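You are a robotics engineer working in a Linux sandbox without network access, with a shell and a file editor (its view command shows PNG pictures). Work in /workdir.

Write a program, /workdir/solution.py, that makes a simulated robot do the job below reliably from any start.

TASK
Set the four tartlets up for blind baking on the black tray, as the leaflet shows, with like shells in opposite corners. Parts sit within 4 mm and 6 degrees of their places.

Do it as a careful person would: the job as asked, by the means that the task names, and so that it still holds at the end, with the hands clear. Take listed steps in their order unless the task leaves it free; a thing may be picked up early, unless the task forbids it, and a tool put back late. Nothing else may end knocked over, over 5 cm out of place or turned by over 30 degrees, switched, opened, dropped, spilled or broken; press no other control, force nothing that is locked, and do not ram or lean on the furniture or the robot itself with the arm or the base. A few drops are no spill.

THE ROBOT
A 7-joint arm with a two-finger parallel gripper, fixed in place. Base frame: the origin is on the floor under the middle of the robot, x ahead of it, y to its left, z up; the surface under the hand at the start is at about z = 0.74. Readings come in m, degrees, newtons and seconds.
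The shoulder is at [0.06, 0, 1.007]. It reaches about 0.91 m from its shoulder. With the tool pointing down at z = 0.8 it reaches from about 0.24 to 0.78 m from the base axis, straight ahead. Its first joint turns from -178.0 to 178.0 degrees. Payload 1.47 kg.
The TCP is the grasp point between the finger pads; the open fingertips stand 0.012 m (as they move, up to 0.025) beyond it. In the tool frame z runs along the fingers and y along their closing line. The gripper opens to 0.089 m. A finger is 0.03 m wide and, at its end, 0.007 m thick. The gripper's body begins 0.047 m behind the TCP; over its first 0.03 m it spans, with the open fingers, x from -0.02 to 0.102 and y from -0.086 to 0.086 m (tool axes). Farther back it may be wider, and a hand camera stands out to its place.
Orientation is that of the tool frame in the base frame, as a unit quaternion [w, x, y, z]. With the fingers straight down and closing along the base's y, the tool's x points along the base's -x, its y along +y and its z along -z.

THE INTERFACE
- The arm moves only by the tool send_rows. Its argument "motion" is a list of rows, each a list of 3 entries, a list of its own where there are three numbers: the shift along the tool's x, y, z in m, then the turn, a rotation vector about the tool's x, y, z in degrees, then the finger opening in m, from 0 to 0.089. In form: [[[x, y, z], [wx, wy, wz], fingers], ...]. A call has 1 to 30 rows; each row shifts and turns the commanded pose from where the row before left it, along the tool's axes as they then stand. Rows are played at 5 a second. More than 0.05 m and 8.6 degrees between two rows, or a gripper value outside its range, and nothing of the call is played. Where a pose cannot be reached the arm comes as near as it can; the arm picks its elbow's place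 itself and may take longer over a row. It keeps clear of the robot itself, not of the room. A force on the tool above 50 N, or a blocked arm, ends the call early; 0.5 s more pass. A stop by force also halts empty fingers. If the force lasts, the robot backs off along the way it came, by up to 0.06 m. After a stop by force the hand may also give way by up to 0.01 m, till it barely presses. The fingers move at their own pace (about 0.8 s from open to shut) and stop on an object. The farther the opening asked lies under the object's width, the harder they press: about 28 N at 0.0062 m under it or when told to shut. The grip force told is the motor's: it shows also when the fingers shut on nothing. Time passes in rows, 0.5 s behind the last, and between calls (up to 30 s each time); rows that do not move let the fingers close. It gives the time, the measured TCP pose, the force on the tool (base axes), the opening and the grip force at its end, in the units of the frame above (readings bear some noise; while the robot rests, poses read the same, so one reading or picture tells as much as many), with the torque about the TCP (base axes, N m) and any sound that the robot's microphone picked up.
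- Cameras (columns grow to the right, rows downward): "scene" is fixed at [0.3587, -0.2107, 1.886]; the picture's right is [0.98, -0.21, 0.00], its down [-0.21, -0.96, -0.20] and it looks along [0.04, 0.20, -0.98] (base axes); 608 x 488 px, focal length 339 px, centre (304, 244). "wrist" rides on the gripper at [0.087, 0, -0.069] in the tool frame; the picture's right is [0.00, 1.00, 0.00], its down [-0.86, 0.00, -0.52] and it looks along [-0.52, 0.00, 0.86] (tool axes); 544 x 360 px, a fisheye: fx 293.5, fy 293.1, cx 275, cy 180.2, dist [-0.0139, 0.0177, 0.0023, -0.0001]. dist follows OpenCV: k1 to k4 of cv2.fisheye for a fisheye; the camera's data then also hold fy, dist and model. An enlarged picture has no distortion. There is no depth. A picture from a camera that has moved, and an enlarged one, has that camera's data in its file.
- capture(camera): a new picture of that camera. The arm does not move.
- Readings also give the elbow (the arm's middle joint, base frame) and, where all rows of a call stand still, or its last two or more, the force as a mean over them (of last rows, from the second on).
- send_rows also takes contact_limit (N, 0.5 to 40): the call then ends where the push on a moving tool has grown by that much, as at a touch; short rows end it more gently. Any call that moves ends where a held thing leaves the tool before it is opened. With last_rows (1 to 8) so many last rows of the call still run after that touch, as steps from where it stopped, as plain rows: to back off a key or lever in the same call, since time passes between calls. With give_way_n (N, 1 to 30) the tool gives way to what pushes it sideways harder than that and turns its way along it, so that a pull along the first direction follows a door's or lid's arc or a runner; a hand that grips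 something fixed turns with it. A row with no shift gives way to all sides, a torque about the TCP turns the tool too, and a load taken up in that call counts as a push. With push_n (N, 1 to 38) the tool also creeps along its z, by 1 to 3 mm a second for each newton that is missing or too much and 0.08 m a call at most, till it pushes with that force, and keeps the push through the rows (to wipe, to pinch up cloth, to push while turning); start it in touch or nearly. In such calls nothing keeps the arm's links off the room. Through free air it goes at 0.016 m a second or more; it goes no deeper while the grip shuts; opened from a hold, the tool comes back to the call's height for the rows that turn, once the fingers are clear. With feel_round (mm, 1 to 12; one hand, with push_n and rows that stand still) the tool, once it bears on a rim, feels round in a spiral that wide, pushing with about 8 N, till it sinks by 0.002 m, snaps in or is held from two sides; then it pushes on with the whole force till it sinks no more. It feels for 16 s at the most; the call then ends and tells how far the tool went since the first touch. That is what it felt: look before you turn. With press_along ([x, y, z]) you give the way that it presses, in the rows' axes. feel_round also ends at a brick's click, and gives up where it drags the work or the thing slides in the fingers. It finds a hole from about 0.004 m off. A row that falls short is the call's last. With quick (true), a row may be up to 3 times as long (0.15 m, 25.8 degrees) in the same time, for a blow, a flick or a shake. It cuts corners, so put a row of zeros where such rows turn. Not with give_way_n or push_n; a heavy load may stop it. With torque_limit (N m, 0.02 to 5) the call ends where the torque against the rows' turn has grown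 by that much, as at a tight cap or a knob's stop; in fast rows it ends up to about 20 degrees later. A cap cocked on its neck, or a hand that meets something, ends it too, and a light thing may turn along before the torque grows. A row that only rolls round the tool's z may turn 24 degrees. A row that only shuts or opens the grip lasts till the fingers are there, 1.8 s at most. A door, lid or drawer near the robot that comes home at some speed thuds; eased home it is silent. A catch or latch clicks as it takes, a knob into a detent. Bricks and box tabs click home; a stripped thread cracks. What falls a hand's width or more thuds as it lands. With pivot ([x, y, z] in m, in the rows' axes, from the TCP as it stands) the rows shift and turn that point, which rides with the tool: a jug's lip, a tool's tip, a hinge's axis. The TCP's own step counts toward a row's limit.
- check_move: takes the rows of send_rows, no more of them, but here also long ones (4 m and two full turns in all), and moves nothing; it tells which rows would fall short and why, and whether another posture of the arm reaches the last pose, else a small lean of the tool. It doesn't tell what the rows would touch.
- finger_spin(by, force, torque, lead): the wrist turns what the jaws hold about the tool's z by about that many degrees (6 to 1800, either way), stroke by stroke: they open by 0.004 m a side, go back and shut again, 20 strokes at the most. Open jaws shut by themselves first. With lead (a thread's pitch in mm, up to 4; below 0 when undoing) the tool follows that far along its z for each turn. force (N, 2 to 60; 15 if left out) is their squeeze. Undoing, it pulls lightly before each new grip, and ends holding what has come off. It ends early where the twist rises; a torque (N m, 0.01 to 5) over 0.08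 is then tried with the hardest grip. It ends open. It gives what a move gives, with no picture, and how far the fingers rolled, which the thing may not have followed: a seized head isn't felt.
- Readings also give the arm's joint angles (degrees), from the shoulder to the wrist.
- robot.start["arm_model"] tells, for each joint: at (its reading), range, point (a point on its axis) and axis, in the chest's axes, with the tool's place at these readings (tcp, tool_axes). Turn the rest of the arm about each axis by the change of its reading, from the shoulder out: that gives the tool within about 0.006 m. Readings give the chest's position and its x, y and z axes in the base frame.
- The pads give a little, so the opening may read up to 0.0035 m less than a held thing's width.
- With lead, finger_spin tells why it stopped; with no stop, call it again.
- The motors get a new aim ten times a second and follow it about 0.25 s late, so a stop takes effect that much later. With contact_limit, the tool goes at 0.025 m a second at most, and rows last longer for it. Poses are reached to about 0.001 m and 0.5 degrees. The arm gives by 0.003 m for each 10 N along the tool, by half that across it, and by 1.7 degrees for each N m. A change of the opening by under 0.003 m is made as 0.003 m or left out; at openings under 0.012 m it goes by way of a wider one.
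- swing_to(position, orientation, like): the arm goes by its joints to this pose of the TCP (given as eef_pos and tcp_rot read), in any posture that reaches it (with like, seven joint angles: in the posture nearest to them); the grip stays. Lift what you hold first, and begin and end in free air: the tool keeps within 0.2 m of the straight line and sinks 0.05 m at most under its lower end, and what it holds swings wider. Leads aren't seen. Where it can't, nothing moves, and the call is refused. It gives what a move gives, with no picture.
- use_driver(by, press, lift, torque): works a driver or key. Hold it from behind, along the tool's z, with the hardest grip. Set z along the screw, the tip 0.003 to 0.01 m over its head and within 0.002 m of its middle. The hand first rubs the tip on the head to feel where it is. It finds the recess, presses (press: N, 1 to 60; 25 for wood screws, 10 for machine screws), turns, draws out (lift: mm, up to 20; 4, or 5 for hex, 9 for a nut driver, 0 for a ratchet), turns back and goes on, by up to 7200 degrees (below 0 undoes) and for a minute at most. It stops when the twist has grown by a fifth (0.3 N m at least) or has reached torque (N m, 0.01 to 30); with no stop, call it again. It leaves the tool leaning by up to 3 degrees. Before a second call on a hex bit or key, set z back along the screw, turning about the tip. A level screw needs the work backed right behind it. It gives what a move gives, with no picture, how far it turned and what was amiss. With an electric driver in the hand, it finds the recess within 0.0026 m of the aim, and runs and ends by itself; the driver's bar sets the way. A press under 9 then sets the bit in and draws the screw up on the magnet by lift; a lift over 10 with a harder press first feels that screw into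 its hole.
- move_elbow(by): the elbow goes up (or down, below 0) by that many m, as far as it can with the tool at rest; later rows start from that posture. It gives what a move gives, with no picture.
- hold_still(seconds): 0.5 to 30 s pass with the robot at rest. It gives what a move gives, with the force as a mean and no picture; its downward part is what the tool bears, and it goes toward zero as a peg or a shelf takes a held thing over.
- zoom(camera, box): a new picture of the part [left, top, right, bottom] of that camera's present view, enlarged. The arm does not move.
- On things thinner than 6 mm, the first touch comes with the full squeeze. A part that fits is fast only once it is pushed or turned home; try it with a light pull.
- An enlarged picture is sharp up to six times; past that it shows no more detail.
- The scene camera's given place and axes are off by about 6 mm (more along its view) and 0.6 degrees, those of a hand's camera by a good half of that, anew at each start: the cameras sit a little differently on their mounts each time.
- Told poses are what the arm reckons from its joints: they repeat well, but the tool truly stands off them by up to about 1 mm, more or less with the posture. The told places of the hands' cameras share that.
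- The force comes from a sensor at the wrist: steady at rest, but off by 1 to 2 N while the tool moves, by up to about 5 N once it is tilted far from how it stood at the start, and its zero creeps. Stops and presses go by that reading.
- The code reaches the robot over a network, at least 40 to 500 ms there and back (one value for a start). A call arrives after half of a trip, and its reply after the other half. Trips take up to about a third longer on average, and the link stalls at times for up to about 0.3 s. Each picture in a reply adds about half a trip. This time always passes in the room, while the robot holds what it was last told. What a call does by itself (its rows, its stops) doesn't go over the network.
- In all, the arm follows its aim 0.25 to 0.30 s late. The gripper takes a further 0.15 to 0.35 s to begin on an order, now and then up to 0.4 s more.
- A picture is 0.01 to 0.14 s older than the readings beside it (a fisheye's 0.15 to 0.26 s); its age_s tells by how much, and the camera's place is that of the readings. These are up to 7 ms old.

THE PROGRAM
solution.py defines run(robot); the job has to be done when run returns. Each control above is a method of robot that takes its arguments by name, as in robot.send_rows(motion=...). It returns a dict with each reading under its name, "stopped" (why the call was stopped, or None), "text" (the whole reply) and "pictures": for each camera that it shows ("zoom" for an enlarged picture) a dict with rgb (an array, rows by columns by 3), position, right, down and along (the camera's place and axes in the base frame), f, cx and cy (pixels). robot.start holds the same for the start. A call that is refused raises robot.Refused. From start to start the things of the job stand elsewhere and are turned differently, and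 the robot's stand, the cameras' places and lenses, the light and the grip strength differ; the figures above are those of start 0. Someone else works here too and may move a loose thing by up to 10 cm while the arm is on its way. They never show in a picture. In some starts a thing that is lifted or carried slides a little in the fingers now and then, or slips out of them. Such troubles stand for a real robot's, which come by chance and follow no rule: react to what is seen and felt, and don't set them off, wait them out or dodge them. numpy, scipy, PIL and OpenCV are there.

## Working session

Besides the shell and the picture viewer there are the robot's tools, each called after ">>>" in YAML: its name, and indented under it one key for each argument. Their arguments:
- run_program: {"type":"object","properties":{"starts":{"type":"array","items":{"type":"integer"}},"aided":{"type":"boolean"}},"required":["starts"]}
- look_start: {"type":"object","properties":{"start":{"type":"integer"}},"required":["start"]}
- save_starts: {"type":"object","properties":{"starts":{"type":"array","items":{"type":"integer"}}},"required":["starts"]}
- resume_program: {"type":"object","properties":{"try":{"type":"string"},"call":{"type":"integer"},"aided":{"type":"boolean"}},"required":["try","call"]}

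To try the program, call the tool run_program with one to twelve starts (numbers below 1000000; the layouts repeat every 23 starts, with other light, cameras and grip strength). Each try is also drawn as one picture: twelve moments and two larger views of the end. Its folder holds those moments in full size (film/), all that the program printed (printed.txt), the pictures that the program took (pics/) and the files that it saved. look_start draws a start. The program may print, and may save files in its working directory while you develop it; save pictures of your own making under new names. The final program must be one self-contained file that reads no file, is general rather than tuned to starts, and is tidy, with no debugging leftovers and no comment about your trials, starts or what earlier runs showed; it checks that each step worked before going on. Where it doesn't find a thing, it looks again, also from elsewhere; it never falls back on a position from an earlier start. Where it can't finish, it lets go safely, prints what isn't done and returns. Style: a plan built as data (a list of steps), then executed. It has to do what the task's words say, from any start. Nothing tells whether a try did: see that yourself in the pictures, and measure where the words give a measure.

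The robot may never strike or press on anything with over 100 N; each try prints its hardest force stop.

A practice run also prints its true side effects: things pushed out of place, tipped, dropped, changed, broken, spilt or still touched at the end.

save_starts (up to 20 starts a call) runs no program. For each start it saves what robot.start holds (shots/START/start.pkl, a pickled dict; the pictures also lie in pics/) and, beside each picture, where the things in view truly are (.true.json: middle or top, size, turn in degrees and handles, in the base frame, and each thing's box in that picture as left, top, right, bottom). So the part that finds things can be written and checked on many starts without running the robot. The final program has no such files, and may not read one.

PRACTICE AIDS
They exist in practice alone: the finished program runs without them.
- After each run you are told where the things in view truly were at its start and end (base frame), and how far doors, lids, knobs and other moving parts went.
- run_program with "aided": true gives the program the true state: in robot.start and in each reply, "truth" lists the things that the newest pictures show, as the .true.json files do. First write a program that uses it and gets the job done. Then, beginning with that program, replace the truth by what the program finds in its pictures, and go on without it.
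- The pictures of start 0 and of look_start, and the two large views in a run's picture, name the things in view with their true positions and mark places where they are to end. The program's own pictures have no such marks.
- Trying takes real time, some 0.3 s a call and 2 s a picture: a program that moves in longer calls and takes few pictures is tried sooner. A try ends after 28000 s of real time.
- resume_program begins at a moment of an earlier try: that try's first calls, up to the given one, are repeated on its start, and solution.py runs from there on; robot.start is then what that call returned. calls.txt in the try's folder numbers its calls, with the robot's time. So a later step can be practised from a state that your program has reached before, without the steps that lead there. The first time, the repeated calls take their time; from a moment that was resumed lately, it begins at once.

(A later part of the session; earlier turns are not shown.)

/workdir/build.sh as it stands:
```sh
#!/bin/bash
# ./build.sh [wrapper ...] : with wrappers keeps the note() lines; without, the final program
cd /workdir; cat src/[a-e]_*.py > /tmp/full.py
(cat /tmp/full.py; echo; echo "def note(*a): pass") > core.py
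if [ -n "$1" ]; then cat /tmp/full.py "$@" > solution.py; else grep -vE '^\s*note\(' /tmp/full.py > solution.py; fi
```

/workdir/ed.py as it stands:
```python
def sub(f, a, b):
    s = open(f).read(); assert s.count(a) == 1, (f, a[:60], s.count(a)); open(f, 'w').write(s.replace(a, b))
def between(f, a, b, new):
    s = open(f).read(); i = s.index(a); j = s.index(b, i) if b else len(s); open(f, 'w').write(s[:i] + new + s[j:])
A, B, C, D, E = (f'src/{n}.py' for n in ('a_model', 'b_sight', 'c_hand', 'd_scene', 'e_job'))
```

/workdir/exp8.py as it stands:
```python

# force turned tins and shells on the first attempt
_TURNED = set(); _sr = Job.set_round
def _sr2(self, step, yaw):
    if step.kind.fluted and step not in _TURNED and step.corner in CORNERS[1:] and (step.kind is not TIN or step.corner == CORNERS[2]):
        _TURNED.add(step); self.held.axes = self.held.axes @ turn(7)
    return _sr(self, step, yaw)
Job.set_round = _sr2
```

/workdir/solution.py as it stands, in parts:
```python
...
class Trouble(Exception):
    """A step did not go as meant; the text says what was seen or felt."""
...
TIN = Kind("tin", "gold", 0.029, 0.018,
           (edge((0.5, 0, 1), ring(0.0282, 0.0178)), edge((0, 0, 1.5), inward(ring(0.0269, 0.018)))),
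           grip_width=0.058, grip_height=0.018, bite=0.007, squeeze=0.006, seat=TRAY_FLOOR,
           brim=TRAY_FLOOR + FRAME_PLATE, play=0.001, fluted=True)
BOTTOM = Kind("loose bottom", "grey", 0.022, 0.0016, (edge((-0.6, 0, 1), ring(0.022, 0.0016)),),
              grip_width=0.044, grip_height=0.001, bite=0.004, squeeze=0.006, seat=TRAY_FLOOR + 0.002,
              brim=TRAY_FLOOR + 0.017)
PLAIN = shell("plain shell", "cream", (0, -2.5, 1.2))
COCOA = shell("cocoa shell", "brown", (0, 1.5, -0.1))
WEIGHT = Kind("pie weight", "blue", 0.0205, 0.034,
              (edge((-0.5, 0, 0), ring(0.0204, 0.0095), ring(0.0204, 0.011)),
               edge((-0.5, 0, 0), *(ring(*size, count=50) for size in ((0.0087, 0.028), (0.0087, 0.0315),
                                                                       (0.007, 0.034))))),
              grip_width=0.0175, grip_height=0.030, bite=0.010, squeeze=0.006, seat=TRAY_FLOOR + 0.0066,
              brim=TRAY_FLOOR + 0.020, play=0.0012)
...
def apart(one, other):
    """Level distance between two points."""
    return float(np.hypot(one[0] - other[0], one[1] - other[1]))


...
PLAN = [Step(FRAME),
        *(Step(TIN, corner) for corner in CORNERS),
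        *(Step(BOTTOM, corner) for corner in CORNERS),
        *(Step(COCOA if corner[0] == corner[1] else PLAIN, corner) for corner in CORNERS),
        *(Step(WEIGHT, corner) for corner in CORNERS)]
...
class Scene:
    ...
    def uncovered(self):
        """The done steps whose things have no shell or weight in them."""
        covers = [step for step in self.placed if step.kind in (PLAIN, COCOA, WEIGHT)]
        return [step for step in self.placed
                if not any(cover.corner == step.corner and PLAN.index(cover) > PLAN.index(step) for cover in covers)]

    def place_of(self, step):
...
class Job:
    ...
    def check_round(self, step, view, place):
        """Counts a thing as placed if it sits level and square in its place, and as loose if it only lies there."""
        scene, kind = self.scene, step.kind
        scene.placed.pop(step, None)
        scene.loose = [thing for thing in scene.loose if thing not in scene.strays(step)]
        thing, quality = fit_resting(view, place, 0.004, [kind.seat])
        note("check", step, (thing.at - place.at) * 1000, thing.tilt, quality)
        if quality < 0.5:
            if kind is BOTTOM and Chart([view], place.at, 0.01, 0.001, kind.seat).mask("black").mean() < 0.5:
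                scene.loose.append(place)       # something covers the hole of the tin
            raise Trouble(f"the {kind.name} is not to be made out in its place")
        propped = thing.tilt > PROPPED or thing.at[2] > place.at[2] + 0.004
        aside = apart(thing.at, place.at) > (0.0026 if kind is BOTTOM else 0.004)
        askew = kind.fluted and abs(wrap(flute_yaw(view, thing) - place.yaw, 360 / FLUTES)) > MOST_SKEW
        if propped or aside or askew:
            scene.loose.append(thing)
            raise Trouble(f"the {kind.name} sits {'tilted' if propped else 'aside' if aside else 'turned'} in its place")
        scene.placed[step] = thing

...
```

>>> run_program:
  starts: [119,124,125]

```text
start 119: the program ran to its end; ended at 2268 s after 1000 calls; force stops 0; side effects: none; picture: runs/030_start119/film.png
truly, at the start (base frame, m): baking tray middle [0.55, -0.059, 0.749], turned 80.0 degrees; tin frame middle [0.604, 0.282, 0.76], turned 85.0 degrees; fluted tin middle [0.627, 0.107, 0.749], turned 87.0 degrees; fluted tin middle [0.415, 0.247, 0.749], turned -112.0 degrees; fluted tin middle [0.414, 0.481, 0.749], turned -90.0 degrees; fluted tin middle [0.45, 0.134, 0.749], turned -124.0 degrees; loose bottom middle [0.4, -0.169, 0.755], turned -93.0 degrees; loose bottom middle [0.396, -0.245, 0.755], turned -93.0 degrees; loose bottom middle [0.392, -0.321, 0.755], turned -93.0 degrees; loose bottom middle [0.389, -0.397, 0.755], turned -93.0 degrees; plain tartlet shell middle [0.667, -0.44, 0.749], turned 93.0 degrees; cocoa tartlet shell middle [0.55, -0.239, 0.749], turned -84.0 degrees; cocoa tartlet shell middle [0.617, -0.517, 0.749], turned -90.0 degrees; plain tartlet shell middle [0.57, -0.404, 0.749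], turned 83.0 degrees; pie weight middle [0.375, -0.07, 0.757], turned -57.0 degrees; pie weight middle [0.69, -0.239, 0.757], turned -8.0 degrees
truly, at the end (base frame, m): baking tray middle [0.55, -0.059, 0.749], turned 80.0 degrees; tin frame middle [0.55, -0.059, 0.764], turned 79.0 degrees; fluted tin middle [0.58, -0.117, 0.753], turned 62.0 degrees; fluted tin middle [0.5, -0.105, 0.757], turned -157.0 degrees; fluted tin middle [0.599, -0.015, 0.753], turned -155.0 degrees; fluted tin middle [0.518, 0.0, 0.753], turned -155.0 degrees; loose bottom middle [0.5, -0.105, 0.751], turned -32.0 degrees; loose bottom middle [0.58, -0.116, 0.747], turned -31.0 degrees; loose bottom middle [0.599, -0.015, 0.747], turned -13.0 degrees; plain tartlet shell middle [0.667, -0.44, 0.749], turned 93.0 degrees; cocoa tartlet shell middle [0.518, 0.0, 0.757], turned -63.0 degrees; cocoa tartlet shell middle [0.617, -0.517, 0.749], turned -90.0 degrees; plain tartlet shell middle [0.5, -0.103, 0.761], turned 110.0 degrees; pie weight middle [0.375, -0.07, 0.757], turned -57.0 degrees; pie weight middle [0.69, -0.239, 0.757], turned -8.0 degrees; pie weight middle [0.553, -0.333, 0.757], turned -104.0 degrees
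tin into corner (-1, -1): the tin sits turned in its place
plain shell into corner (-1, 1): the plain shell sits turned in its place
plain shell into corner (-1, 1): the loose bottom sits tilted in its place
loose bottom into corner (-1, 1): the hand was stopped in row 5: the held thing left the tool; the commanded pose is now the measured one
tin into corner (-1, 1): no tin is to be found
tin into corner (-1, 1): no tin is to be found
tin into corner (-1, 1): no tin is to be found
tin into corner (-1, 1): no tin is to be found
tin into corner (-1, 1): no tin is to be found
tin into corner (-1, 1): no tin is to be found
tin into corner (-1, 1): no tin is to be found
tin into corner (-1, 1): no tin is to be found
tin into corner (-1, 1): no tin is to be found
tin into corner (-1, 1): no tin is to be found
tin into corner (-1, 1): no tin is to be found
tin into corner (-1, 1): no tin is to be found
stopping: tin into corner (-1, 1) failed 12 times
not done: tin into corner (-1, 1); loose bottom into corner (-1, 1); plain shell into corner (-1, 1); cocoa shell into corner (-1, -1); plain shell into corner (1, -1); pie weight into corner (1, 1); pie weight into corner (-1, 1); pie weight into corner (-1, -1); pie weight into corner (1, -1)

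start 124: the program ran to its end; ended at 1135 s after 474 calls; force stops 0; side effects: none; picture: runs/030_start124/film.png
truly, at the start (base frame, m): baking tray middle [0.433, 0.412, 0.749], turned -44.0 degrees; tin frame middle [0.258, 0.648, 0.76], turned 118.0 degrees; fluted tin middle [0.129, 0.54, 0.749], turned -145.0 degrees; fluted tin middle [0.18, 0.464, 0.749], turned -150.0 degrees; fluted tin middle [0.03, 0.629, 0.749], turned 129.0 degrees; fluted tin middle [0.306, 0.318, 0.749], turned -30.0 degrees; loose bottom middle [0.447, 0.164, 0.755], turned -44.0 degrees; loose bottom middle [0.502, 0.111, 0.755], turned -44.0 degrees; loose bottom middle [0.556, 0.058, 0.755], turned -44.0 degrees; loose bottom middle [0.611, 0.005, 0.755], turned -44.0 degrees; plain tartlet shell middle [0.65, 0.327, 0.749], turned 96.0 degrees; cocoa tartlet shell middle [0.715, 0.008, 0.749], turned 6.0 degrees; cocoa tartlet shell middle [0.7, 0.202, 0.749], turned -59.0 degrees; plain tartlet shell middle [0.526, 0.277, 0.749], turned -155.0 degrees; pie weight middle [0.849, 0.134, 0.757], turned -56.0 degrees; pie weight middle [0.404, 0.255, 0.757], turned 45.0 degrees
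truly, at the end (base frame, m): baking tray middle [0.433, 0.412, 0.749], turned -44.0 degrees; tin frame middle [0.432, 0.413, 0.764], turned 136.0 degrees; fluted tin middle [0.498, 0.406, 0.753], turned -170.0 degrees; fluted tin middle [0.442, 0.347, 0.753], turned 171.0 degrees; fluted tin middle [0.424, 0.477, 0.753], turned 81.0 degrees; fluted tin middle [0.367, 0.419, 0.753], turned -43.0 degrees; loose bottom middle [0.367, 0.418, 0.747], turned 36.0 degrees; loose bottom middle [0.443, 0.347, 0.747], turned 16.0 degrees; loose bottom middle [0.498, 0.405, 0.747], turned 20.0 degrees; loose bottom middle [0.424, 0.478, 0.747], turned 38.0 degrees; plain tartlet shell middle [0.65, 0.327, 0.749], turned 96.0 degrees; cocoa tartlet shell middle [0.366, 0.419, 0.757], turned 47.0 degrees; cocoa tartlet shell middle [0.7, 0.202, 0.749], turned -59.0 degrees; plain tartlet shell middle [0.442, 0.347, 0.757], turned -167.0 degrees; pie weight middle [0.849, 0.134, 0.757], turned -56.0 degrees; pie weight middle [0.367, 0.293, 0.757], turned 44.0 degrees
tin into corner (-1, -1): the tin sits turned in its place
plain shell into corner (-1, 1): the plain shell sits turned in its place
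plain shell into corner (-1, 1): the loose bottom sits tilted in its place
loose bottom into corner (-1, 1): the loose bottom sits tilted in its place
loose bottom into corner (-1, 1): the loose bottom sits tilted in its place
loose bottom into corner (-1, 1): the loose bottom sits tilted in its place
loose bottom into corner (-1, 1): the loose bottom sits tilted in its place
loose bottom into corner (-1, 1): the loose bottom sits tilted in its place
loose bottom into corner (-1, 1): the loose bottom sits tilted in its place
loose bottom into corner (-1, 1): the loose bottom sits tilted in its place
loose bottom into corner (-1, 1): the loose bottom sits tilted in its place
loose bottom into corner (-1, 1): the loose bottom sits tilted in its place
loose bottom into corner (-1, 1): the loose bottom sits tilted in its place
loose bottom into corner (-1, 1): the loose bottom sits tilted in its place
loose bottom into corner (-1, 1): the loose bottom sits tilted in its place
stopping: loose bottom into corner (-1, 1) failed 12 times
not done: loose bottom into corner (-1, 1); plain shell into corner (-1, 1); cocoa shell into corner (-1, -1); plain shell into corner (1, -1); pie weight into corner (1, 1); pie weight into corner (-1, 1); pie weight into corner (-1, -1); pie weight into corner (1, -1)

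start 125: the program ran to its end; ended at 1062 s after 479 calls; force stops 0; side effects: none; picture: runs/030_start125/film.png
truly, at the start (base frame, m): baking tray middle [0.33, 0.527, 0.749], turned -137.0 degrees; tin frame middle [0.143, 0.65, 0.76], turned -45.0 degrees; fluted tin middle [-0.024, 0.732, 0.749], turned -125.0 degrees; fluted tin middle [0.22, 0.398, 0.749], turned 63.0 degrees; fluted tin middle [0.04, 0.516, 0.749], turned 73.0 degrees; fluted tin middle [0.357, 0.348, 0.749], turned -179.0 degrees; loose bottom middle [0.367, 0.224, 0.755], turned -37.0 degrees; loose bottom middle [0.428, 0.179, 0.755], turned -37.0 degrees; loose bottom middle [0.489, 0.133, 0.755], turned -37.0 degrees; loose bottom middle [0.55, 0.088, 0.755], turned -37.0 degrees; plain tartlet shell middle [0.517, 0.454, 0.749], turned 137.0 degrees; cocoa tartlet shell middle [0.587, 0.337, 0.749], turned 28.0 degrees; cocoa tartlet shell middle [0.593, 0.161, 0.749], turned 107.0 degrees; plain tartlet shell middle [0.489, 0.353, 0.749], turned 132.0 degrees; pie weight middle [0.433, 0.424, 0.757], turned 31.0 degrees; pie weight middle [0.652, 0.381, 0.757], turned -9.0 degrees
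truly, at the end (base frame, m): baking tray middle [0.33, 0.528, 0.749], turned -137.0 degrees; tin frame middle [0.33, 0.528, 0.764], turned -137.0 degrees; fluted tin middle [0.396, 0.533, 0.753], turned -154.0 degrees; fluted tin middle [0.339, 0.593, 0.753], turned 61.0 degrees; fluted tin middle [0.321, 0.462, 0.753], turned -10.0 degrees; fluted tin middle [0.264, 0.523, 0.753], turned -172.0 degrees; loose bottom middle [0.339, 0.593, 0.747], turned 38.0 degrees; loose bottom middle [0.263, 0.523, 0.747], turned 52.0 degrees; loose bottom middle [0.321, 0.462, 0.747], turned 48.0 degrees; loose bottom middle [0.396, 0.534, 0.747], turned 41.0 degrees; plain tartlet shell middle [0.517, 0.454, 0.749], turned 137.0 degrees; cocoa tartlet shell middle [0.587, 0.337, 0.749], turned 28.0 degrees; cocoa tartlet shell middle [0.34, 0.594, 0.757], turned 151.0 degrees; plain tartlet shell middle [0.262, 0.523, 0.757], turned 124.0 degrees; pie weight middle [0.433, 0.424, 0.757], turned 31.0 degrees; pie weight middle [0.652, 0.381, 0.757], turned -9.0 degrees
tin into corner (1, 1): the tin is not where it was seen
tin into corner (-1, -1): the tin sits turned in its place
plain shell into corner (-1, 1): the plain shell sits turned in its place
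plain shell into corner (-1, 1): the loose bottom is not to be made out in its place
loose bottom into corner (-1, 1): the loose bottom sits tilted in its place
loose bottom into corner (-1, 1): the loose bottom is not to be made out in its place
loose bottom into corner (-1, 1): the loose bottom sits tilted in its place
loose bottom into corner (-1, 1): the loose bottom sits tilted in its place
loose bottom into corner (-1, 1): the loose bottom sits tilted in its place
loose bottom into corner (-1, 1): the loose bottom is not to be made out in its place
loose bottom into corner (-1, 1): the loose bottom sits tilted in its place
loose bottom into corner (-1, 1): the loose bottom sits tilted in its place
loose bottom into corner (-1, 1): the loose bottom sits tilted in its place
loose bottom into corner (-1, 1): the loose bottom is not to be made out in its place
loose bottom into corner (-1, 1): the loose bottom sits tilted in its place
loose bottom into corner (-1, 1): the loose bottom sits tilted in its place
stopping: loose bottom into corner (-1, 1) failed 12 times
not done: loose bottom into corner (-1, 1); plain shell into corner (-1, 1); cocoa shell into corner (-1, -1); plain shell into corner (1, -1); pie weight into corner (1, 1); pie weight into corner (-1, 1); pie weight into corner (-1, -1); pie weight into corner (1, -1)
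```

```bash
cd /workdir && cat > /tmp/e5.py <<'EOF'
from ed import *
sub(D, '''        """The done steps whose things have no shell or weight in them."""
        covers = [step for step in self.placed if step.kind in (PLAIN, COCOA, WEIGHT)]
        return [step for step in self.placed
                if not any(cover.corner == step.corner and PLAN.index(cover) > PLAN.index(step) for cover in covers)]
''', '''        """The done steps whose things have no shell or weight in them, and nothing astray on top."""
        def hides(other, thing):
            on_top = other in self.loose or other.kind.seat + other.kind.height > thing.kind.seat + thing.kind.height
            return on_top and other.kind is not BOTTOM and apart(other.at, thing.at) < 0.04
        return [step for step, thing in self.placed.items()
                if not any(hides(other, thing) for other in self.parts if other.kind is not TIN or other in self.loose)]
''')
EOF
cat > /tmp/e5.py <<'EOF'
from ed import *
sub(D, '''        """The done steps whose things have no shell or weight in them."""
        covers = [step for step in self.placed if step.kind in (PLAIN, COCOA, WEIGHT)]
        return [step for step in self.placed
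                if not any(cover.corner == step.corner and PLAN.index(cover) > PLAN.index(step) for cover in covers)]
''', '''        """The done steps whose things have no shell or weight in them, and nothing astray on top."""
        def covers(step):
            later = [self.placed[done] for done in PLAN[PLAN.index(step) + 1:] if done in self.placed]
            return [thing for thing in later + self.loose if thing.kind is not BOTTOM]
        return [step for step, thing in self.placed.items()
                if all(apart(cover.at, thing.at) > 0.04 for cover in covers(step))]
''')
sub(E, '''            raise Trouble(f"the {kind.name} sits {'tilted' if propped else 'aside' if aside else 'turned'} in its place")
''', '''            raise Trouble(f"the {kind.name} lies {'tilted' if propped else 'off centre' if aside else 'turned'}")
''')
EOF
PYTHONPATH=. python /tmp/e5.py; awk 'length>120{print FILENAME": "FNR": "length}' src/*.py
./build.sh dev.py exp8.py && python -c "import ast;ast.parse(open('solution.py').read())"
```

```text
(no output)
```

>>> run_program:
  starts: [119,124,125]

```text
start 119: the program ran to its end; ended at 861 s after 363 calls; force stops 0; side effects: none; picture: runs/031_start119/film.png
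truly, at the start (base frame, m): baking tray middle [0.55, -0.059, 0.749], turned 80.0 degrees; tin frame middle [0.604, 0.282, 0.76], turned 85.0 degrees; fluted tin middle [0.627, 0.107, 0.749], turned 87.0 degrees; fluted tin middle [0.415, 0.247, 0.749], turned -112.0 degrees; fluted tin middle [0.414, 0.481, 0.749], turned -90.0 degrees; fluted tin middle [0.45, 0.134, 0.749], turned -124.0 degrees; loose bottom middle [0.4, -0.169, 0.755], turned -93.0 degrees; loose bottom middle [0.396, -0.245, 0.755], turned -93.0 degrees; loose bottom middle [0.392, -0.321, 0.755], turned -93.0 degrees; loose bottom middle [0.389, -0.397, 0.755], turned -93.0 degrees; plain tartlet shell middle [0.667, -0.44, 0.749], turned 93.0 degrees; cocoa tartlet shell middle [0.55, -0.239, 0.749], turned -84.0 degrees; cocoa tartlet shell middle [0.617, -0.517, 0.749], turned -90.0 degrees; plain tartlet shell middle [0.57, -0.404, 0.749], turned 83.0 degrees; pie weight middle [0.375, -0.07, 0.757], turned -57.0 degrees; pie weight middle [0.69, -0.239, 0.757], turned -8.0 degrees
truly, at the end (base frame, m): baking tray middle [0.55, -0.059, 0.749], turned 80.0 degrees; tin frame middle [0.549, -0.058, 0.764], turned 80.0 degrees; fluted tin middle [0.58, -0.118, 0.753], turned 62.0 degrees; fluted tin middle [0.5, -0.103, 0.753], turned -154.0 degrees; fluted tin middle [0.599, -0.015, 0.753], turned -137.0 degrees; fluted tin middle [0.519, 0.0, 0.753], turned -156.0 degrees; loose bottom middle [0.6, -0.015, 0.747], turned -12.0 degrees; plain tartlet shell middle [0.6, -0.015, 0.756], turned 133.0 degrees; cocoa tartlet shell middle [0.519, 0.0, 0.756], turned -63.0 degrees; cocoa tartlet shell middle [0.581, -0.118, 0.756], turned -53.0 degrees; plain tartlet shell middle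 [0.5, -0.104, 0.756], turned 116.0 degrees; pie weight middle [0.519, 0.001, 0.768], turned -44.0 degrees; pie weight middle [0.581, -0.117, 0.768], turned 56.0 degrees; pie weight middle [0.501, -0.104, 0.768], turned -86.0 degrees; pie weight middle [0.6, -0.015, 0.768], turned -11.0 degrees; wooden rest middle [0.394, -0.284, 0.747], turned -93.0 degrees
tin into corner (-1, -1): the tin lies turned
plain shell into corner (-1, 1): the plain shell lies turned
plain shell into corner (1, -1): the plain shell lies turned
plain shell into corner (1, -1): the hand was stopped in row 3: the held thing left the tool; the commanded pose is now the measured one
the four tartlets are set up

start 124: the program ran to its end; ended at 885 s after 378 calls; force stops 0; side effects: none; picture: runs/031_start124/film.png
truly, at the start (base frame, m): baking tray middle [0.433, 0.412, 0.749], turned -44.0 degrees; tin frame middle [0.258, 0.648, 0.76], turned 118.0 degrees; fluted tin middle [0.129, 0.54, 0.749], turned -145.0 degrees; fluted tin middle [0.18, 0.464, 0.749], turned -150.0 degrees; fluted tin middle [0.03, 0.629, 0.749], turned 129.0 degrees; fluted tin middle [0.306, 0.318, 0.749], turned -30.0 degrees; loose bottom middle [0.447, 0.164, 0.755], turned -44.0 degrees; loose bottom middle [0.502, 0.111, 0.755], turned -44.0 degrees; loose bottom middle [0.556, 0.058, 0.755], turned -44.0 degrees; loose bottom middle [0.611, 0.005, 0.755], turned -44.0 degrees; plain tartlet shell middle [0.65, 0.327, 0.749], turned 96.0 degrees; cocoa tartlet shell middle [0.715, 0.008, 0.749], turned 6.0 degrees; cocoa tartlet shell middle [0.7, 0.202, 0.749], turned -59.0 degrees; plain tartlet shell middle [0.526, 0.277, 0.749], turned -155.0 degrees; pie weight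 middle [0.849, 0.134, 0.757], turned -56.0 degrees; pie weight middle [0.404, 0.255, 0.757], turned 45.0 degrees
truly, at the end (base frame, m): baking tray middle [0.433, 0.412, 0.749], turned -44.0 degrees; tin frame middle [0.433, 0.413, 0.764], turned 136.0 degrees; fluted tin middle [0.498, 0.405, 0.753], turned -168.0 degrees; fluted tin middle [0.441, 0.346, 0.753], turned 172.0 degrees; fluted tin middle [0.423, 0.477, 0.753], turned 81.0 degrees; fluted tin middle [0.367, 0.418, 0.753], turned -43.0 degrees; loose bottom middle [0.366, 0.419, 0.747], turned 37.0 degrees; loose bottom middle [0.497, 0.406, 0.747], turned 20.0 degrees; loose bottom middle [0.424, 0.477, 0.747], turned 39.0 degrees; plain tartlet shell middle [0.423, 0.479, 0.756], turned 118.0 degrees; cocoa tartlet shell middle [0.366, 0.419, 0.756], turned 47.0 degrees; cocoa tartlet shell middle [0.499, 0.405, 0.756], turned -43.0 degrees; plain tartlet shell middle [0.442, 0.347, 0.756], turned -135.0 degrees; pie weight middle [0.424, 0.479, 0.768], turned -15.0 degrees; pie weight middle [0.366, 0.419, 0.768], turned 63.0 degrees; pie weight middle [0.499, 0.406, 0.768], turned 54.0 degrees
tin into corner (-1, -1): the tin lies turned
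plain shell into corner (-1, 1): the plain shell is out of sight
plain shell into corner (-1, 1): the plain shell lies turned
cocoa shell into corner (-1, -1): the cocoa shell lies turned
plain shell into corner (1, -1): the plain shell lies turned
the four tartlets are set up

start 125: the program ran to its end; ended at 738 s after 367 calls; force stops 0; side effects: none; picture: runs/031_start125/film.png
truly, at the start (base frame, m): baking tray middle [0.33, 0.527, 0.749], turned -137.0 degrees; tin frame middle [0.143, 0.65, 0.76], turned -45.0 degrees; fluted tin middle [-0.024, 0.732, 0.749], turned -125.0 degrees; fluted tin middle [0.22, 0.398, 0.749], turned 63.0 degrees; fluted tin middle [0.04, 0.516, 0.749], turned 73.0 degrees; fluted tin middle [0.357, 0.348, 0.749], turned -179.0 degrees; loose bottom middle [0.367, 0.224, 0.755], turned -37.0 degrees; loose bottom middle [0.428, 0.179, 0.755], turned -37.0 degrees; loose bottom middle [0.489, 0.133, 0.755], turned -37.0 degrees; loose bottom middle [0.55, 0.088, 0.755], turned -37.0 degrees; plain tartlet shell middle [0.517, 0.454, 0.749], turned 137.0 degrees; cocoa tartlet shell middle [0.587, 0.337, 0.749], turned 28.0 degrees; cocoa tartlet shell middle [0.593, 0.161, 0.749], turned 107.0 degrees; plain tartlet shell middle [0.489, 0.353, 0.749], turned 132.0 degrees; pie weight middle [0.433, 0.424, 0.757], turned 31.0 degrees; pie weight middle [0.652, 0.381, 0.757], turned -9.0 degrees
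truly, at the end (base frame, m): baking tray middle [0.33, 0.527, 0.749], turned -137.0 degrees; tin frame middle [0.329, 0.527, 0.764], turned -137.0 degrees; fluted tin middle [0.395, 0.533, 0.753], turned -172.0 degrees; fluted tin middle [0.339, 0.592, 0.753], turned 61.0 degrees; fluted tin middle [0.32, 0.461, 0.753], turned -10.0 degrees; fluted tin middle [0.263, 0.522, 0.753], turned -174.0 degrees; loose bottom middle [0.338, 0.592, 0.747], turned 37.0 degrees; loose bottom middle [0.394, 0.533, 0.747], turned 43.0 degrees; plain tartlet shell middle [0.396, 0.533, 0.756], turned 151.0 degrees; cocoa tartlet shell middle [0.32, 0.462, 0.756], turned 45.0 degrees; cocoa tartlet shell middle [0.34, 0.594, 0.756], turned 152.0 degrees; plain tartlet shell middle [0.263, 0.522, 0.756], turned 135.0 degrees; pie weight middle [0.264, 0.522, 0.768], turned 52.0 degrees; pie weight middle [0.395, 0.534, 0.768], turned 37.0 degrees; pie weight middle [0.32, 0.461, 0.768], turned -15.0 degrees; pie weight middle [0.339, 0.593, 0.768], turned -87.0 degrees
tin into corner (-1, -1): the tin lies turned
plain shell into corner (-1, 1): the plain shell lies turned
cocoa shell into corner (-1, -1): the cocoa shell lies turned
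plain shell into corner (1, -1): the plain shell lies turned
the four tartlets are set up
```

```bash
cd /workdir && cat build.sh && wc -l src/*.py && cat runs/031_start119/trace.txt | head -150
```

```text
#!/bin/bash
# ./build.sh [wrapper ...] : with wrappers keeps the note() lines; without, the final program
cd /workdir; cat src/[a-e]_*.py > /tmp/full.py
(cat /tmp/full.py; echo; echo "def note(*a): pass") > core.py
if [ -n "$1" ]; then cat /tmp/full.py "$@" > solution.py; else grep -vE '^\s*note\(' /tmp/full.py > solution.py; fi
  193 src/a_model.py
  316 src/b_sight.py
  200 src/c_hand.py
  239 src/d_scene.py
  481 src/e_job.py
 1429 total
1 survey swing_to 0  t3.6 p[0.4137, -0.3542, 1.1196] F[-2.1, -0.9, 0.6] T[0.15, -0.22, 0.17] o0.0889 g0.0 q[-43, -20, -1, 126, -1, 38, 0]  
2 swing send_rows 2  t4.9 p[0.4138, -0.3542, 1.1197] F[-2.0, -0.9, 0.7] T[0.16, -0.2, 0.17] o0.0889 g0.1 q[-43, -20, -1, 126, -1, 38, 0]  
3 capture
4 survey swing_to 0  t7.2 p[0.5524, -0.0865, 1.1206] F[-2.1, -0.8, 1.2] T[0.11, -0.17, 0.09] o0.0889 g0.0 q[-10, -20, 0, 126, 0, 39, 0]  
5 swing send_rows 2  t8.5 p[0.5526, -0.0866, 1.1198] F[-1.9, -0.7, 1.2] T[0.09, -0.13, 0.08] o0.0889 g0.0 q[-10, -20, 0, 126, 0, 39, 0]  
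6 capture
7 survey swing_to 0  t11.7 p[0.5133, 0.211, 1.1199] F[-1.1, 0.1, 1.5] T[-0.06, -0.02, -0.05] o0.0889 g0.0 q[25, -20, 0, 126, 0, 38, 0]  
8 swing send_rows 2  t13.9 p[0.5133, 0.211, 1.1199] F[-1.2, 0.1, 1.6] T[-0.06, -0.03, -0.05] o0.0889 g0.2 q[25, -20, 0, 126, 0, 38, 0]  
9 capture
10 survey swing_to 0  t17.1 p[0.3106, 0.4323, 1.1208] F[0.0, 0.7, 1.1] T[-0.18, 0.05, -0.02] o0.0889 g0.1 q[58, -20, 1, 127, 0, 38, 0]  
11 swing send_rows 2  t19.3 p[0.3098, 0.4326, 1.1194] F[0.1, 0.6, 1.1] T[-0.15, 0.05, -0.02] o0.0889 g0.0 q[58, -20, 1, 127, 0, 38, 0]  
12 capture
13 survey swing_to 0  t21.7 p[0.015, 0.4979, 1.1198] F[1.3, 0.8, 0.4] T[-0.13, 0.16, 0.13] o0.0889 g0.1 q[92, -20, 2, 126, 1, 38, 0]  
14 swing send_rows 2  t23.0 p[0.0163, 0.4979, 1.1198] F[1.4, 0.9, 0.1] T[-0.13, 0.16, 0.13] o0.0889 g0.0 q[92, -20, 2, 127, 1, 38, 0]  
15 capture
   # view 0
   # view 1
   # view 2
   # view 3
   # view 4
   # pattern tray [ 0.55  -0.06   0.752] 80.0 0.9018
   # pattern rail [ 0.395 -0.285  0.752] 87.0 0.9307
   # pattern leaflet [ 0.735 -0.04   0.752] 0.0 0.9304
   # pattern frame [0.605 0.275 0.752] 85.0 0.846
16 calibrate swing_to 0  t32.4 p[0.3815, -0.3147, 0.9568] F[0.3, 0.3, -0.1] T[-0.05, 0.05, 0.0] o0.0889 g0.2 q[-42, -3, -2, 122, 0, 61, 0]  
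17 swing send_rows 2  t33.8 p[0.3817, -0.3145, 0.9572] F[0.2, 0.2, -0.1] T[-0.03, 0.04, 0.0] o0.0889 g0.1 q[-41, -3, -2, 122, 0, 61, 0]  
18 move send_rows 7  t36.1 p[0.3337, -0.3792, 0.9041] F[0.3, 0.1, 0.4] T[-0.01, 0.04, 0.0] o0.0889 g0.1 q[-46, 3, -7, 123, 0, 52, -9]  
19 zoom
   # view 5
   # fit 5 loose bottom 2 [ 0.3887 -0.323   0.754 ] yaw 0.0 tilt 0.0 q 0.76
   # fit 5 loose bottom 5 [ 0.3888 -0.3195  0.7473] yaw -0.0 tilt 1.8 q 1.00
20 move send_rows 18  t41.4 p[0.3896, -0.3229, 0.9045] F[0.1, 0.1, 0.1] T[-0.01, 0.01, 0.0] o0.0889 g0.2 q[-37, 2, -6, 125, 0, 52, 84]  
21 zoom
   # view 6
   # fit 6 loose bottom 2 [ 0.3925 -0.3191  0.754 ] yaw 0.0 tilt 0.0 q 0.78
   # fit 6 loose bottom 5 [ 0.3946 -0.3171  0.7467] yaw -0.0 tilt 2.5 q 1.00
22 move send_rows 7  t44.3 p[0.3901, -0.3229, 0.8042] F[0.2, 0.2, -0.1] T[-0.03, 0.03, 0.0] o0.0889 g0.0 q[-42, 13, -1, 129, 0, 36, 84]  
23 zoom
   # view 7
   # fit 7 loose bottom 2 [ 0.3924 -0.3224  0.754 ] yaw 0.0 tilt 0.0 q 0.57
   # fit 7 loose bottom 5 [ 0.3945 -0.3179  0.7473] yaw -0.0 tilt 2.1 q 1.00
24 move send_rows 18  t49.4 p[0.3901, -0.3231, 0.8045] F[0.1, 0.1, -0.1] T[-0.02, 0.02, 0.0] o0.0889 g0.0 q[-51, 13, 7, 129, -3, 36, 2]  
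25 zoom
   # view 8
   # fit 8 loose bottom 2 [ 0.3919 -0.324   0.754 ] yaw 0.0 tilt 0.0 q 0.55
   # fit 8 loose bottom 5 [ 0.3897 -0.3202  0.7477] yaw 0.0 tilt 1.6 q 1.00
26 move send_rows 18  t54.6 p[0.3901, -0.3227, 0.8039] F[0.1, 0.0, 0.0] T[0.0, 0.01, 0.0] o0.0889 g0.1 q[-63, 14, 19, 129, -7, 37, -79]  
27 zoom
   # view 9
   # fit 9 loose bottom 2 [ 0.3933 -0.3211  0.754 ] yaw 0.0 tilt 0.0 q 0.50
   # fit 9 loose bottom 5 [ 0.3908 -0.3251  0.7473] yaw 0.0 tilt 0.6 q 1.00
28 move send_rows 7  t57.5 p[0.3897, -0.3226, 0.9042] F[0.2, 0.2, -0.1] T[-0.03, 0.03, -0.01] o0.0889 g0.0 q[-64, 2, 20, 124, -1, 52, -84]  
29 zoom
   # view 10
   # fit 10 loose bottom 2 [ 0.392  -0.3233  0.754 ] yaw 0.0 tilt 0.0 q 0.54
   # fit 10 loose bottom 5 [ 0.3906 -0.3256  0.7465] yaw 0.0 tilt 0.2 q 1.00
   # calibrated [-0.6145  1.2302 -6.863   6.18   -3.9892  0.6746] 0.1546
   # pattern tray [ 0.55  -0.06   0.752] 80.0 0.9163
   # pattern rail [ 0.395 -0.285  0.752] 87.0 0.9625
   # pattern leaflet [ 0.74  -0.035  0.752] 0.0 0.9145
   # pattern frame [0.605 0.28  0.752] 85.0 0.9321
   # STEP frame into the tray
   # state at call 29
   # grasp frame -20.0 0 9.1734 0.9724
30 move send_rows 14  t66.9 p[0.5129, -0.061, 0.8268] F[-1.5, 0.0, 1.3] T[0.0, -0.1, 0.0] o0.0889 g0.1 q[-53, 10, 57, 143, 86, -8, -90]  
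31 capture
   # view 11
   # fit 11 tray 3 [ 0.5499 -0.059   0.74  ] yaw 79.7 tilt 0.0 q 1.00
   # fit 11 tray 4 [ 0.5498 -0.0591  0.7402] yaw 79.8 tilt 0.0 q 1.00
   # fit 11 tray 3 [ 0.5509 -0.0584  0.7385] yaw 79.8 tilt 0.0 q 0.62
   # fit 11 tray 4 [ 0.5498 -0.0591  0.7403] yaw 79.8 tilt 0.0 q 1.00
   # fit 11 tray 3 [ 0.5493 -0.0598  0.7415] yaw 79.8 tilt 0.0 q 0.77
   # fit 11 tray 4 [ 0.5498 -0.0591  0.7403] yaw 79.8 tilt 0.0 q 1.00
   # tray [ 0.5498 -0.0591  0.7402] 1.0
   # grasp frame -20.0 0 8.8314 0.961
32 move send_rows 16  t71.7 p[0.6051, 0.2798, 0.8497] F[0.2, 0.2, 0.1] T[-0.03, 0.02, 0.0] o0.0889 g0.1 q[25, 34, 1, 89, -1, 56, 20]  
33 capture
   # view 12
   # fit 12 frame 3 [0.6048 0.281  0.74  ] yaw 85.4 tilt 0.0 q 0.93
   # examined [0.6048 0.281  0.74  ] 0.0 0.9288
34 move send_rows 5  t74.8 p[0.6049, 0.281, 0.8189] F[0.3, 0.3, 0.2] T[-0.04, 0.04, 0.01] o0.0421 g0.0 q[25, 36, 1, 90, -1, 52, 20]  
35 feel send_rows 15  t78.7 p[0.6045, 0.2809, 0.7838] F[0.0, 0.1, 0.0] T[-0.01, 0.01, 0.01] o0.0421 g0.0 q[25, 39, 2, 91, -1, 48, 20]  
36 fingers send_rows 1  t81.0 p[0.6046, 0.2811, 0.7841] F[-0.3, -0.1, 2.2] T[0.05, 0.05, 0.0] o0.0216 g27.2 q[25, 40, 1, 90, -1, 49, 20]  
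37 move send_rows 23  t86.6 p[0.5499, -0.0604, 0.8219] F[0.3, 0.0, -2.0] T[0.01, 0.04, 0.02] o0.0216 g27.3 q[0, 16, -6, 121, 2, 42, -11]  
38 move send_rows 4  t88.3 p[0.5502, -0.0585, 0.8249] F[0.2, 0.0, -2.1] T[0.01, 0.03, 0.01] o0.0216 g27.5 q[0, 16, -6, 121, 2, 42, -10]  
39 capture
   # view 13
   # free 13 frame [ 0.5501 -0.0588  0.7805] yaw 79.9 tilt 0.3 q 0.96
40 move send_rows 5  t91.2 p[0.5499, -0.0585, 0.808] F[0.3, -0.1, -1.9] T[0.01, 0.03, 0.0] o0.0216 g26.8 q[0, 18, -6, 121, 3, 40, -11]  
41 feel send_rows 19  t95.9 p[0.5497, -0.0586, 0.7879] F[0.6, 0.3, -0.8] T[-0.03, 0.03, 0.02] o0.0216 g26.9 q[0, 20, -6, 122, 3, 37, -11]  
   # touch [-0.3881  0.1667  0.4556]
42 fingers send_rows 1  t97.4 p[0.5498, -0.0587, 0.7875] F[0.4, 0.0, 0.1] T[0.01, 0.05, 0.0] o0.0283 g0.2 q[0, 20, -6, 122, 3, 37, -11]  
43 move send_rows 5  t99.4 p[0.5498, -0.0587, 0.827] F[0.0, 0.3, -0.2] T[-0.04, 0.0, 0.01] o0.0283 g0.0 q[0, 16, -6, 121, 2, 43, -10]  
44 move send_rows 10  t102.9 p[0.5119, -0.0603, 0.827] F[-1.5, 0.1, 1.3] T[-0.01, -0.1, 0.0] o0.0876 g0.0 q[-67, 11, 68, 150, 51, -10, -58]  
45 capture
   # view 14
   # free 14 frame [ 0.5496 -0.0587  0.7438] yaw 79.8 tilt 0.2 q 0.80
   # check frame into the tray [-0.0002  0.0004 -0.0002] 0.2109 0.7959
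46 move send_rows 4  t105.8 p[0.512, -0.0603, 0.827] F[-1.5, 0.0, 1.2] T[0.0, -0.1, 0.0] o0.0876 g0.0 q[-67, 11, 68, 150, 51, -10, -58]  
47 capture
   # view 15
   # fit 15 tray 3 [ 0.5499 -0.0589  0.74  ] yaw 79.8 tilt 0.0 q 0.99
   # fit 15 tray 4 [ 0.5499 -0.0589  0.7398] yaw 79.8 tilt 0.0 q 0.99
   # fit 15 tray 3 [ 0.5507 -0.0586  0.7385] yaw 79.7 tilt 0.0 q 0.76
   # fit 15 tray 4 [ 0.5499 -0.0589  0.7398] yaw 79.8 tilt 0.0 q 0.99
   # fit 15 tray 3 [ 0.5492 -0.0598  0.7415] yaw 79.8 tilt 0.0 q 0.70
   # fit 15 tray 4 [ 0.5499 -0.0589  0.7398] yaw 79.8 tilt 0.0 q 0.99
   # tray [ 0.5499 -0.0589  0.7398] 0.9921
   # fit 15 frame 3 [ 0.5495 -0.0588  0.744 ] yaw 79.9 tilt 0.0 q 0.78
   # top frame into the tray [-0.0043  0.3849] 0.7813
   # STEP tin into corner (1, 1)
48 move send_rows 11  t110.2 p[0.5349, -0.0636, 0.9467] F[0.1, 0.1, 0.0] T[-0.02, 0.01, 0.0] o0.0876 g0.1 q[-75, 7, 70, 117, -7, 59, 5]  
49 unwind swing_to 0  t112.7 p[0.5358, -0.0637, 0.948] F[0.2, -0.1, 0.3] T[0.02, 0.03, 0.01] o0.0876 g0.2 q[-11, 2, 4, 116, 0, 60, 0]  
50 swing send_rows 2  t114.0 p[0.5355, -0.0637, 0.9473] F[0.1, 0.0, 0.2] T[0.01, 0.01, 0.01] o0.0876 g0.1 q[-12, 2, 4, 116, 0, 60, 0]  
51 move send_rows 10  t117.0 p[0.5124, -0.0538, 0.8264] F[-1.6, -0.5, 1.5] T[0.09, -0.1, 0.06] o0.0876 g0.1 q[-4, 4, -2, 156, 0, -11, 0]  
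52 capture
   # view 16
   # fit 16 tray 3 [ 0.55   -0.0589  0.74  ] yaw 79.7 tilt 0.0 q 0.99
   # fit 16 tray 4 [ 0.55   -0.0589  0.7401] yaw 79.7 tilt 0.0 q 1.00
   # fit 16 tray 3 [ 0.5509 -0.0585  0.7385] yaw 79.8 tilt 0.0 q 0.58
   # fit 16 tray 4 [ 0.55   -0.0589  0.7401] yaw 79.7 tilt 0.0 q 1.00
   # fit 16 tray 3 [ 0.5494 -0.0597  0.7415] yaw 79.8 tilt 0.0 q 0.70
   # fit 16 tray 4 [ 0.55   -0.0589  0.7401] yaw 79.7 tilt 0.0 q 0.99
   # tray [ 0.55   -0.0589  0.7401] 1.0
   # fit 16 frame 3 [ 0.5495 -0.0589  0.744 ] yaw 79.8 tilt 0.0 q 0.84
   # top frame into the tray [-0.0815  0.4471] 0.8438
   # STEP tin into corner (1, 1)
   # state at call 52
   # grasp tin 0.0 0 -15.0 0.5
53 move send_rows 13  t121.3 p[0.452, 0.1353, 0.7938] F[0.0, 0.2, 0.2] T[-0.02, 0.0, 0.01] o0.0757 g0.0 q[10, 8, 8, 140, -2, 32, 1]  
54 zoom
   # view 17
   # fit 17 tin 2 [0.4511 0.1332 0.74  ] yaw 0.0 tilt 0.0 q 0.92
   # examined [0.4511 0.1332 0.74  ] 0.0 0.9208
55 move send_rows 4  t123.6 p[0.4514, 0.1334, 0.7928] F[0.2, 0.1, 0.0] T[0.0, 0.02, 0.01] o0.0697 g0.0 q[9, 7, 8, 140, -1, 31, 0]  
56 feel send_rows 10  t126.6 p[0.4504, 0.133, 0.7721] F[0.2, 0.1, 0.0] T[0.0, 0.02, 0.02] o0.0697 g0.0 q[10, 11, 8, 140, -3, 28, 2]  
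57 fingers send_rows 1  t128.9 p[0.4505, 0.133, 0.7724] F[-0.2, 0.1, 0.2] T[0.0, -0.02, 0.02] o0.0572 g16.0 q[10, 11, 8, 140, -3, 28, 2]  
58 move send_rows 13  t132.4 p[0.4882, 0.0061, 0.8329] F[0.1, 0.4, -0.1] T[-0.05, 0.02, 0.0] o0.0572 g16.6 q[1, 4, 0, 136, 0, 38, 12]  
59 zoom
   # view 18
   # fit 18 hole 2 [ 0.5187 -0.0003  0.753 ] yaw 0.0 tilt 0.0 q 1.00
60 move send_rows 7  t135.3 p[0.5189, -0.0004, 0.8078] F[0.0, 0.2, 0.1] T[-0.03, -0.01, 0.01] o0.0572 g16.3 q[0, 12, 0, 130, 0, 37, 11]  
61 feel send_rows 27  t141.6 p[0.5186, -0.0001, 0.7779] F[0.1, 0.1, -0.1] T[-0.01, 0.02, 0.01] o0.0572 g16.6 q[0, 16, 0, 130, 0, 32, 11]  
   # touch [-0.0345 -0.0241  0.5   ]
62 fingers send_rows 1  t143.1 p[0.5187, -0.0001, 0.7779] F[0.1, 0.2, 0.1] T[-0.03, 0.01, 0.01] o0.0653 g0.0 q[0, 16, 0, 130, 0, 32, 11]  
63 move send_rows 7  t145.6 p[0.4985, 0.0038, 0.8325] F[0.3, 0.2, 0.4] T[-0.02, 0.04, 0.0] o0.0653 g0.0 q[0, 6, 0, 133, 0, 40, 11]  
64 zoom
   # view 19
   # fit 19 tin 2 [ 0.5195 -0.0004  0.744 ] yaw 79.7 tilt 0.0 q 0.93
   # check tin into corner (1, 1) [ 0.788  -0.0948  0.    ] 0.0 0.9292
```

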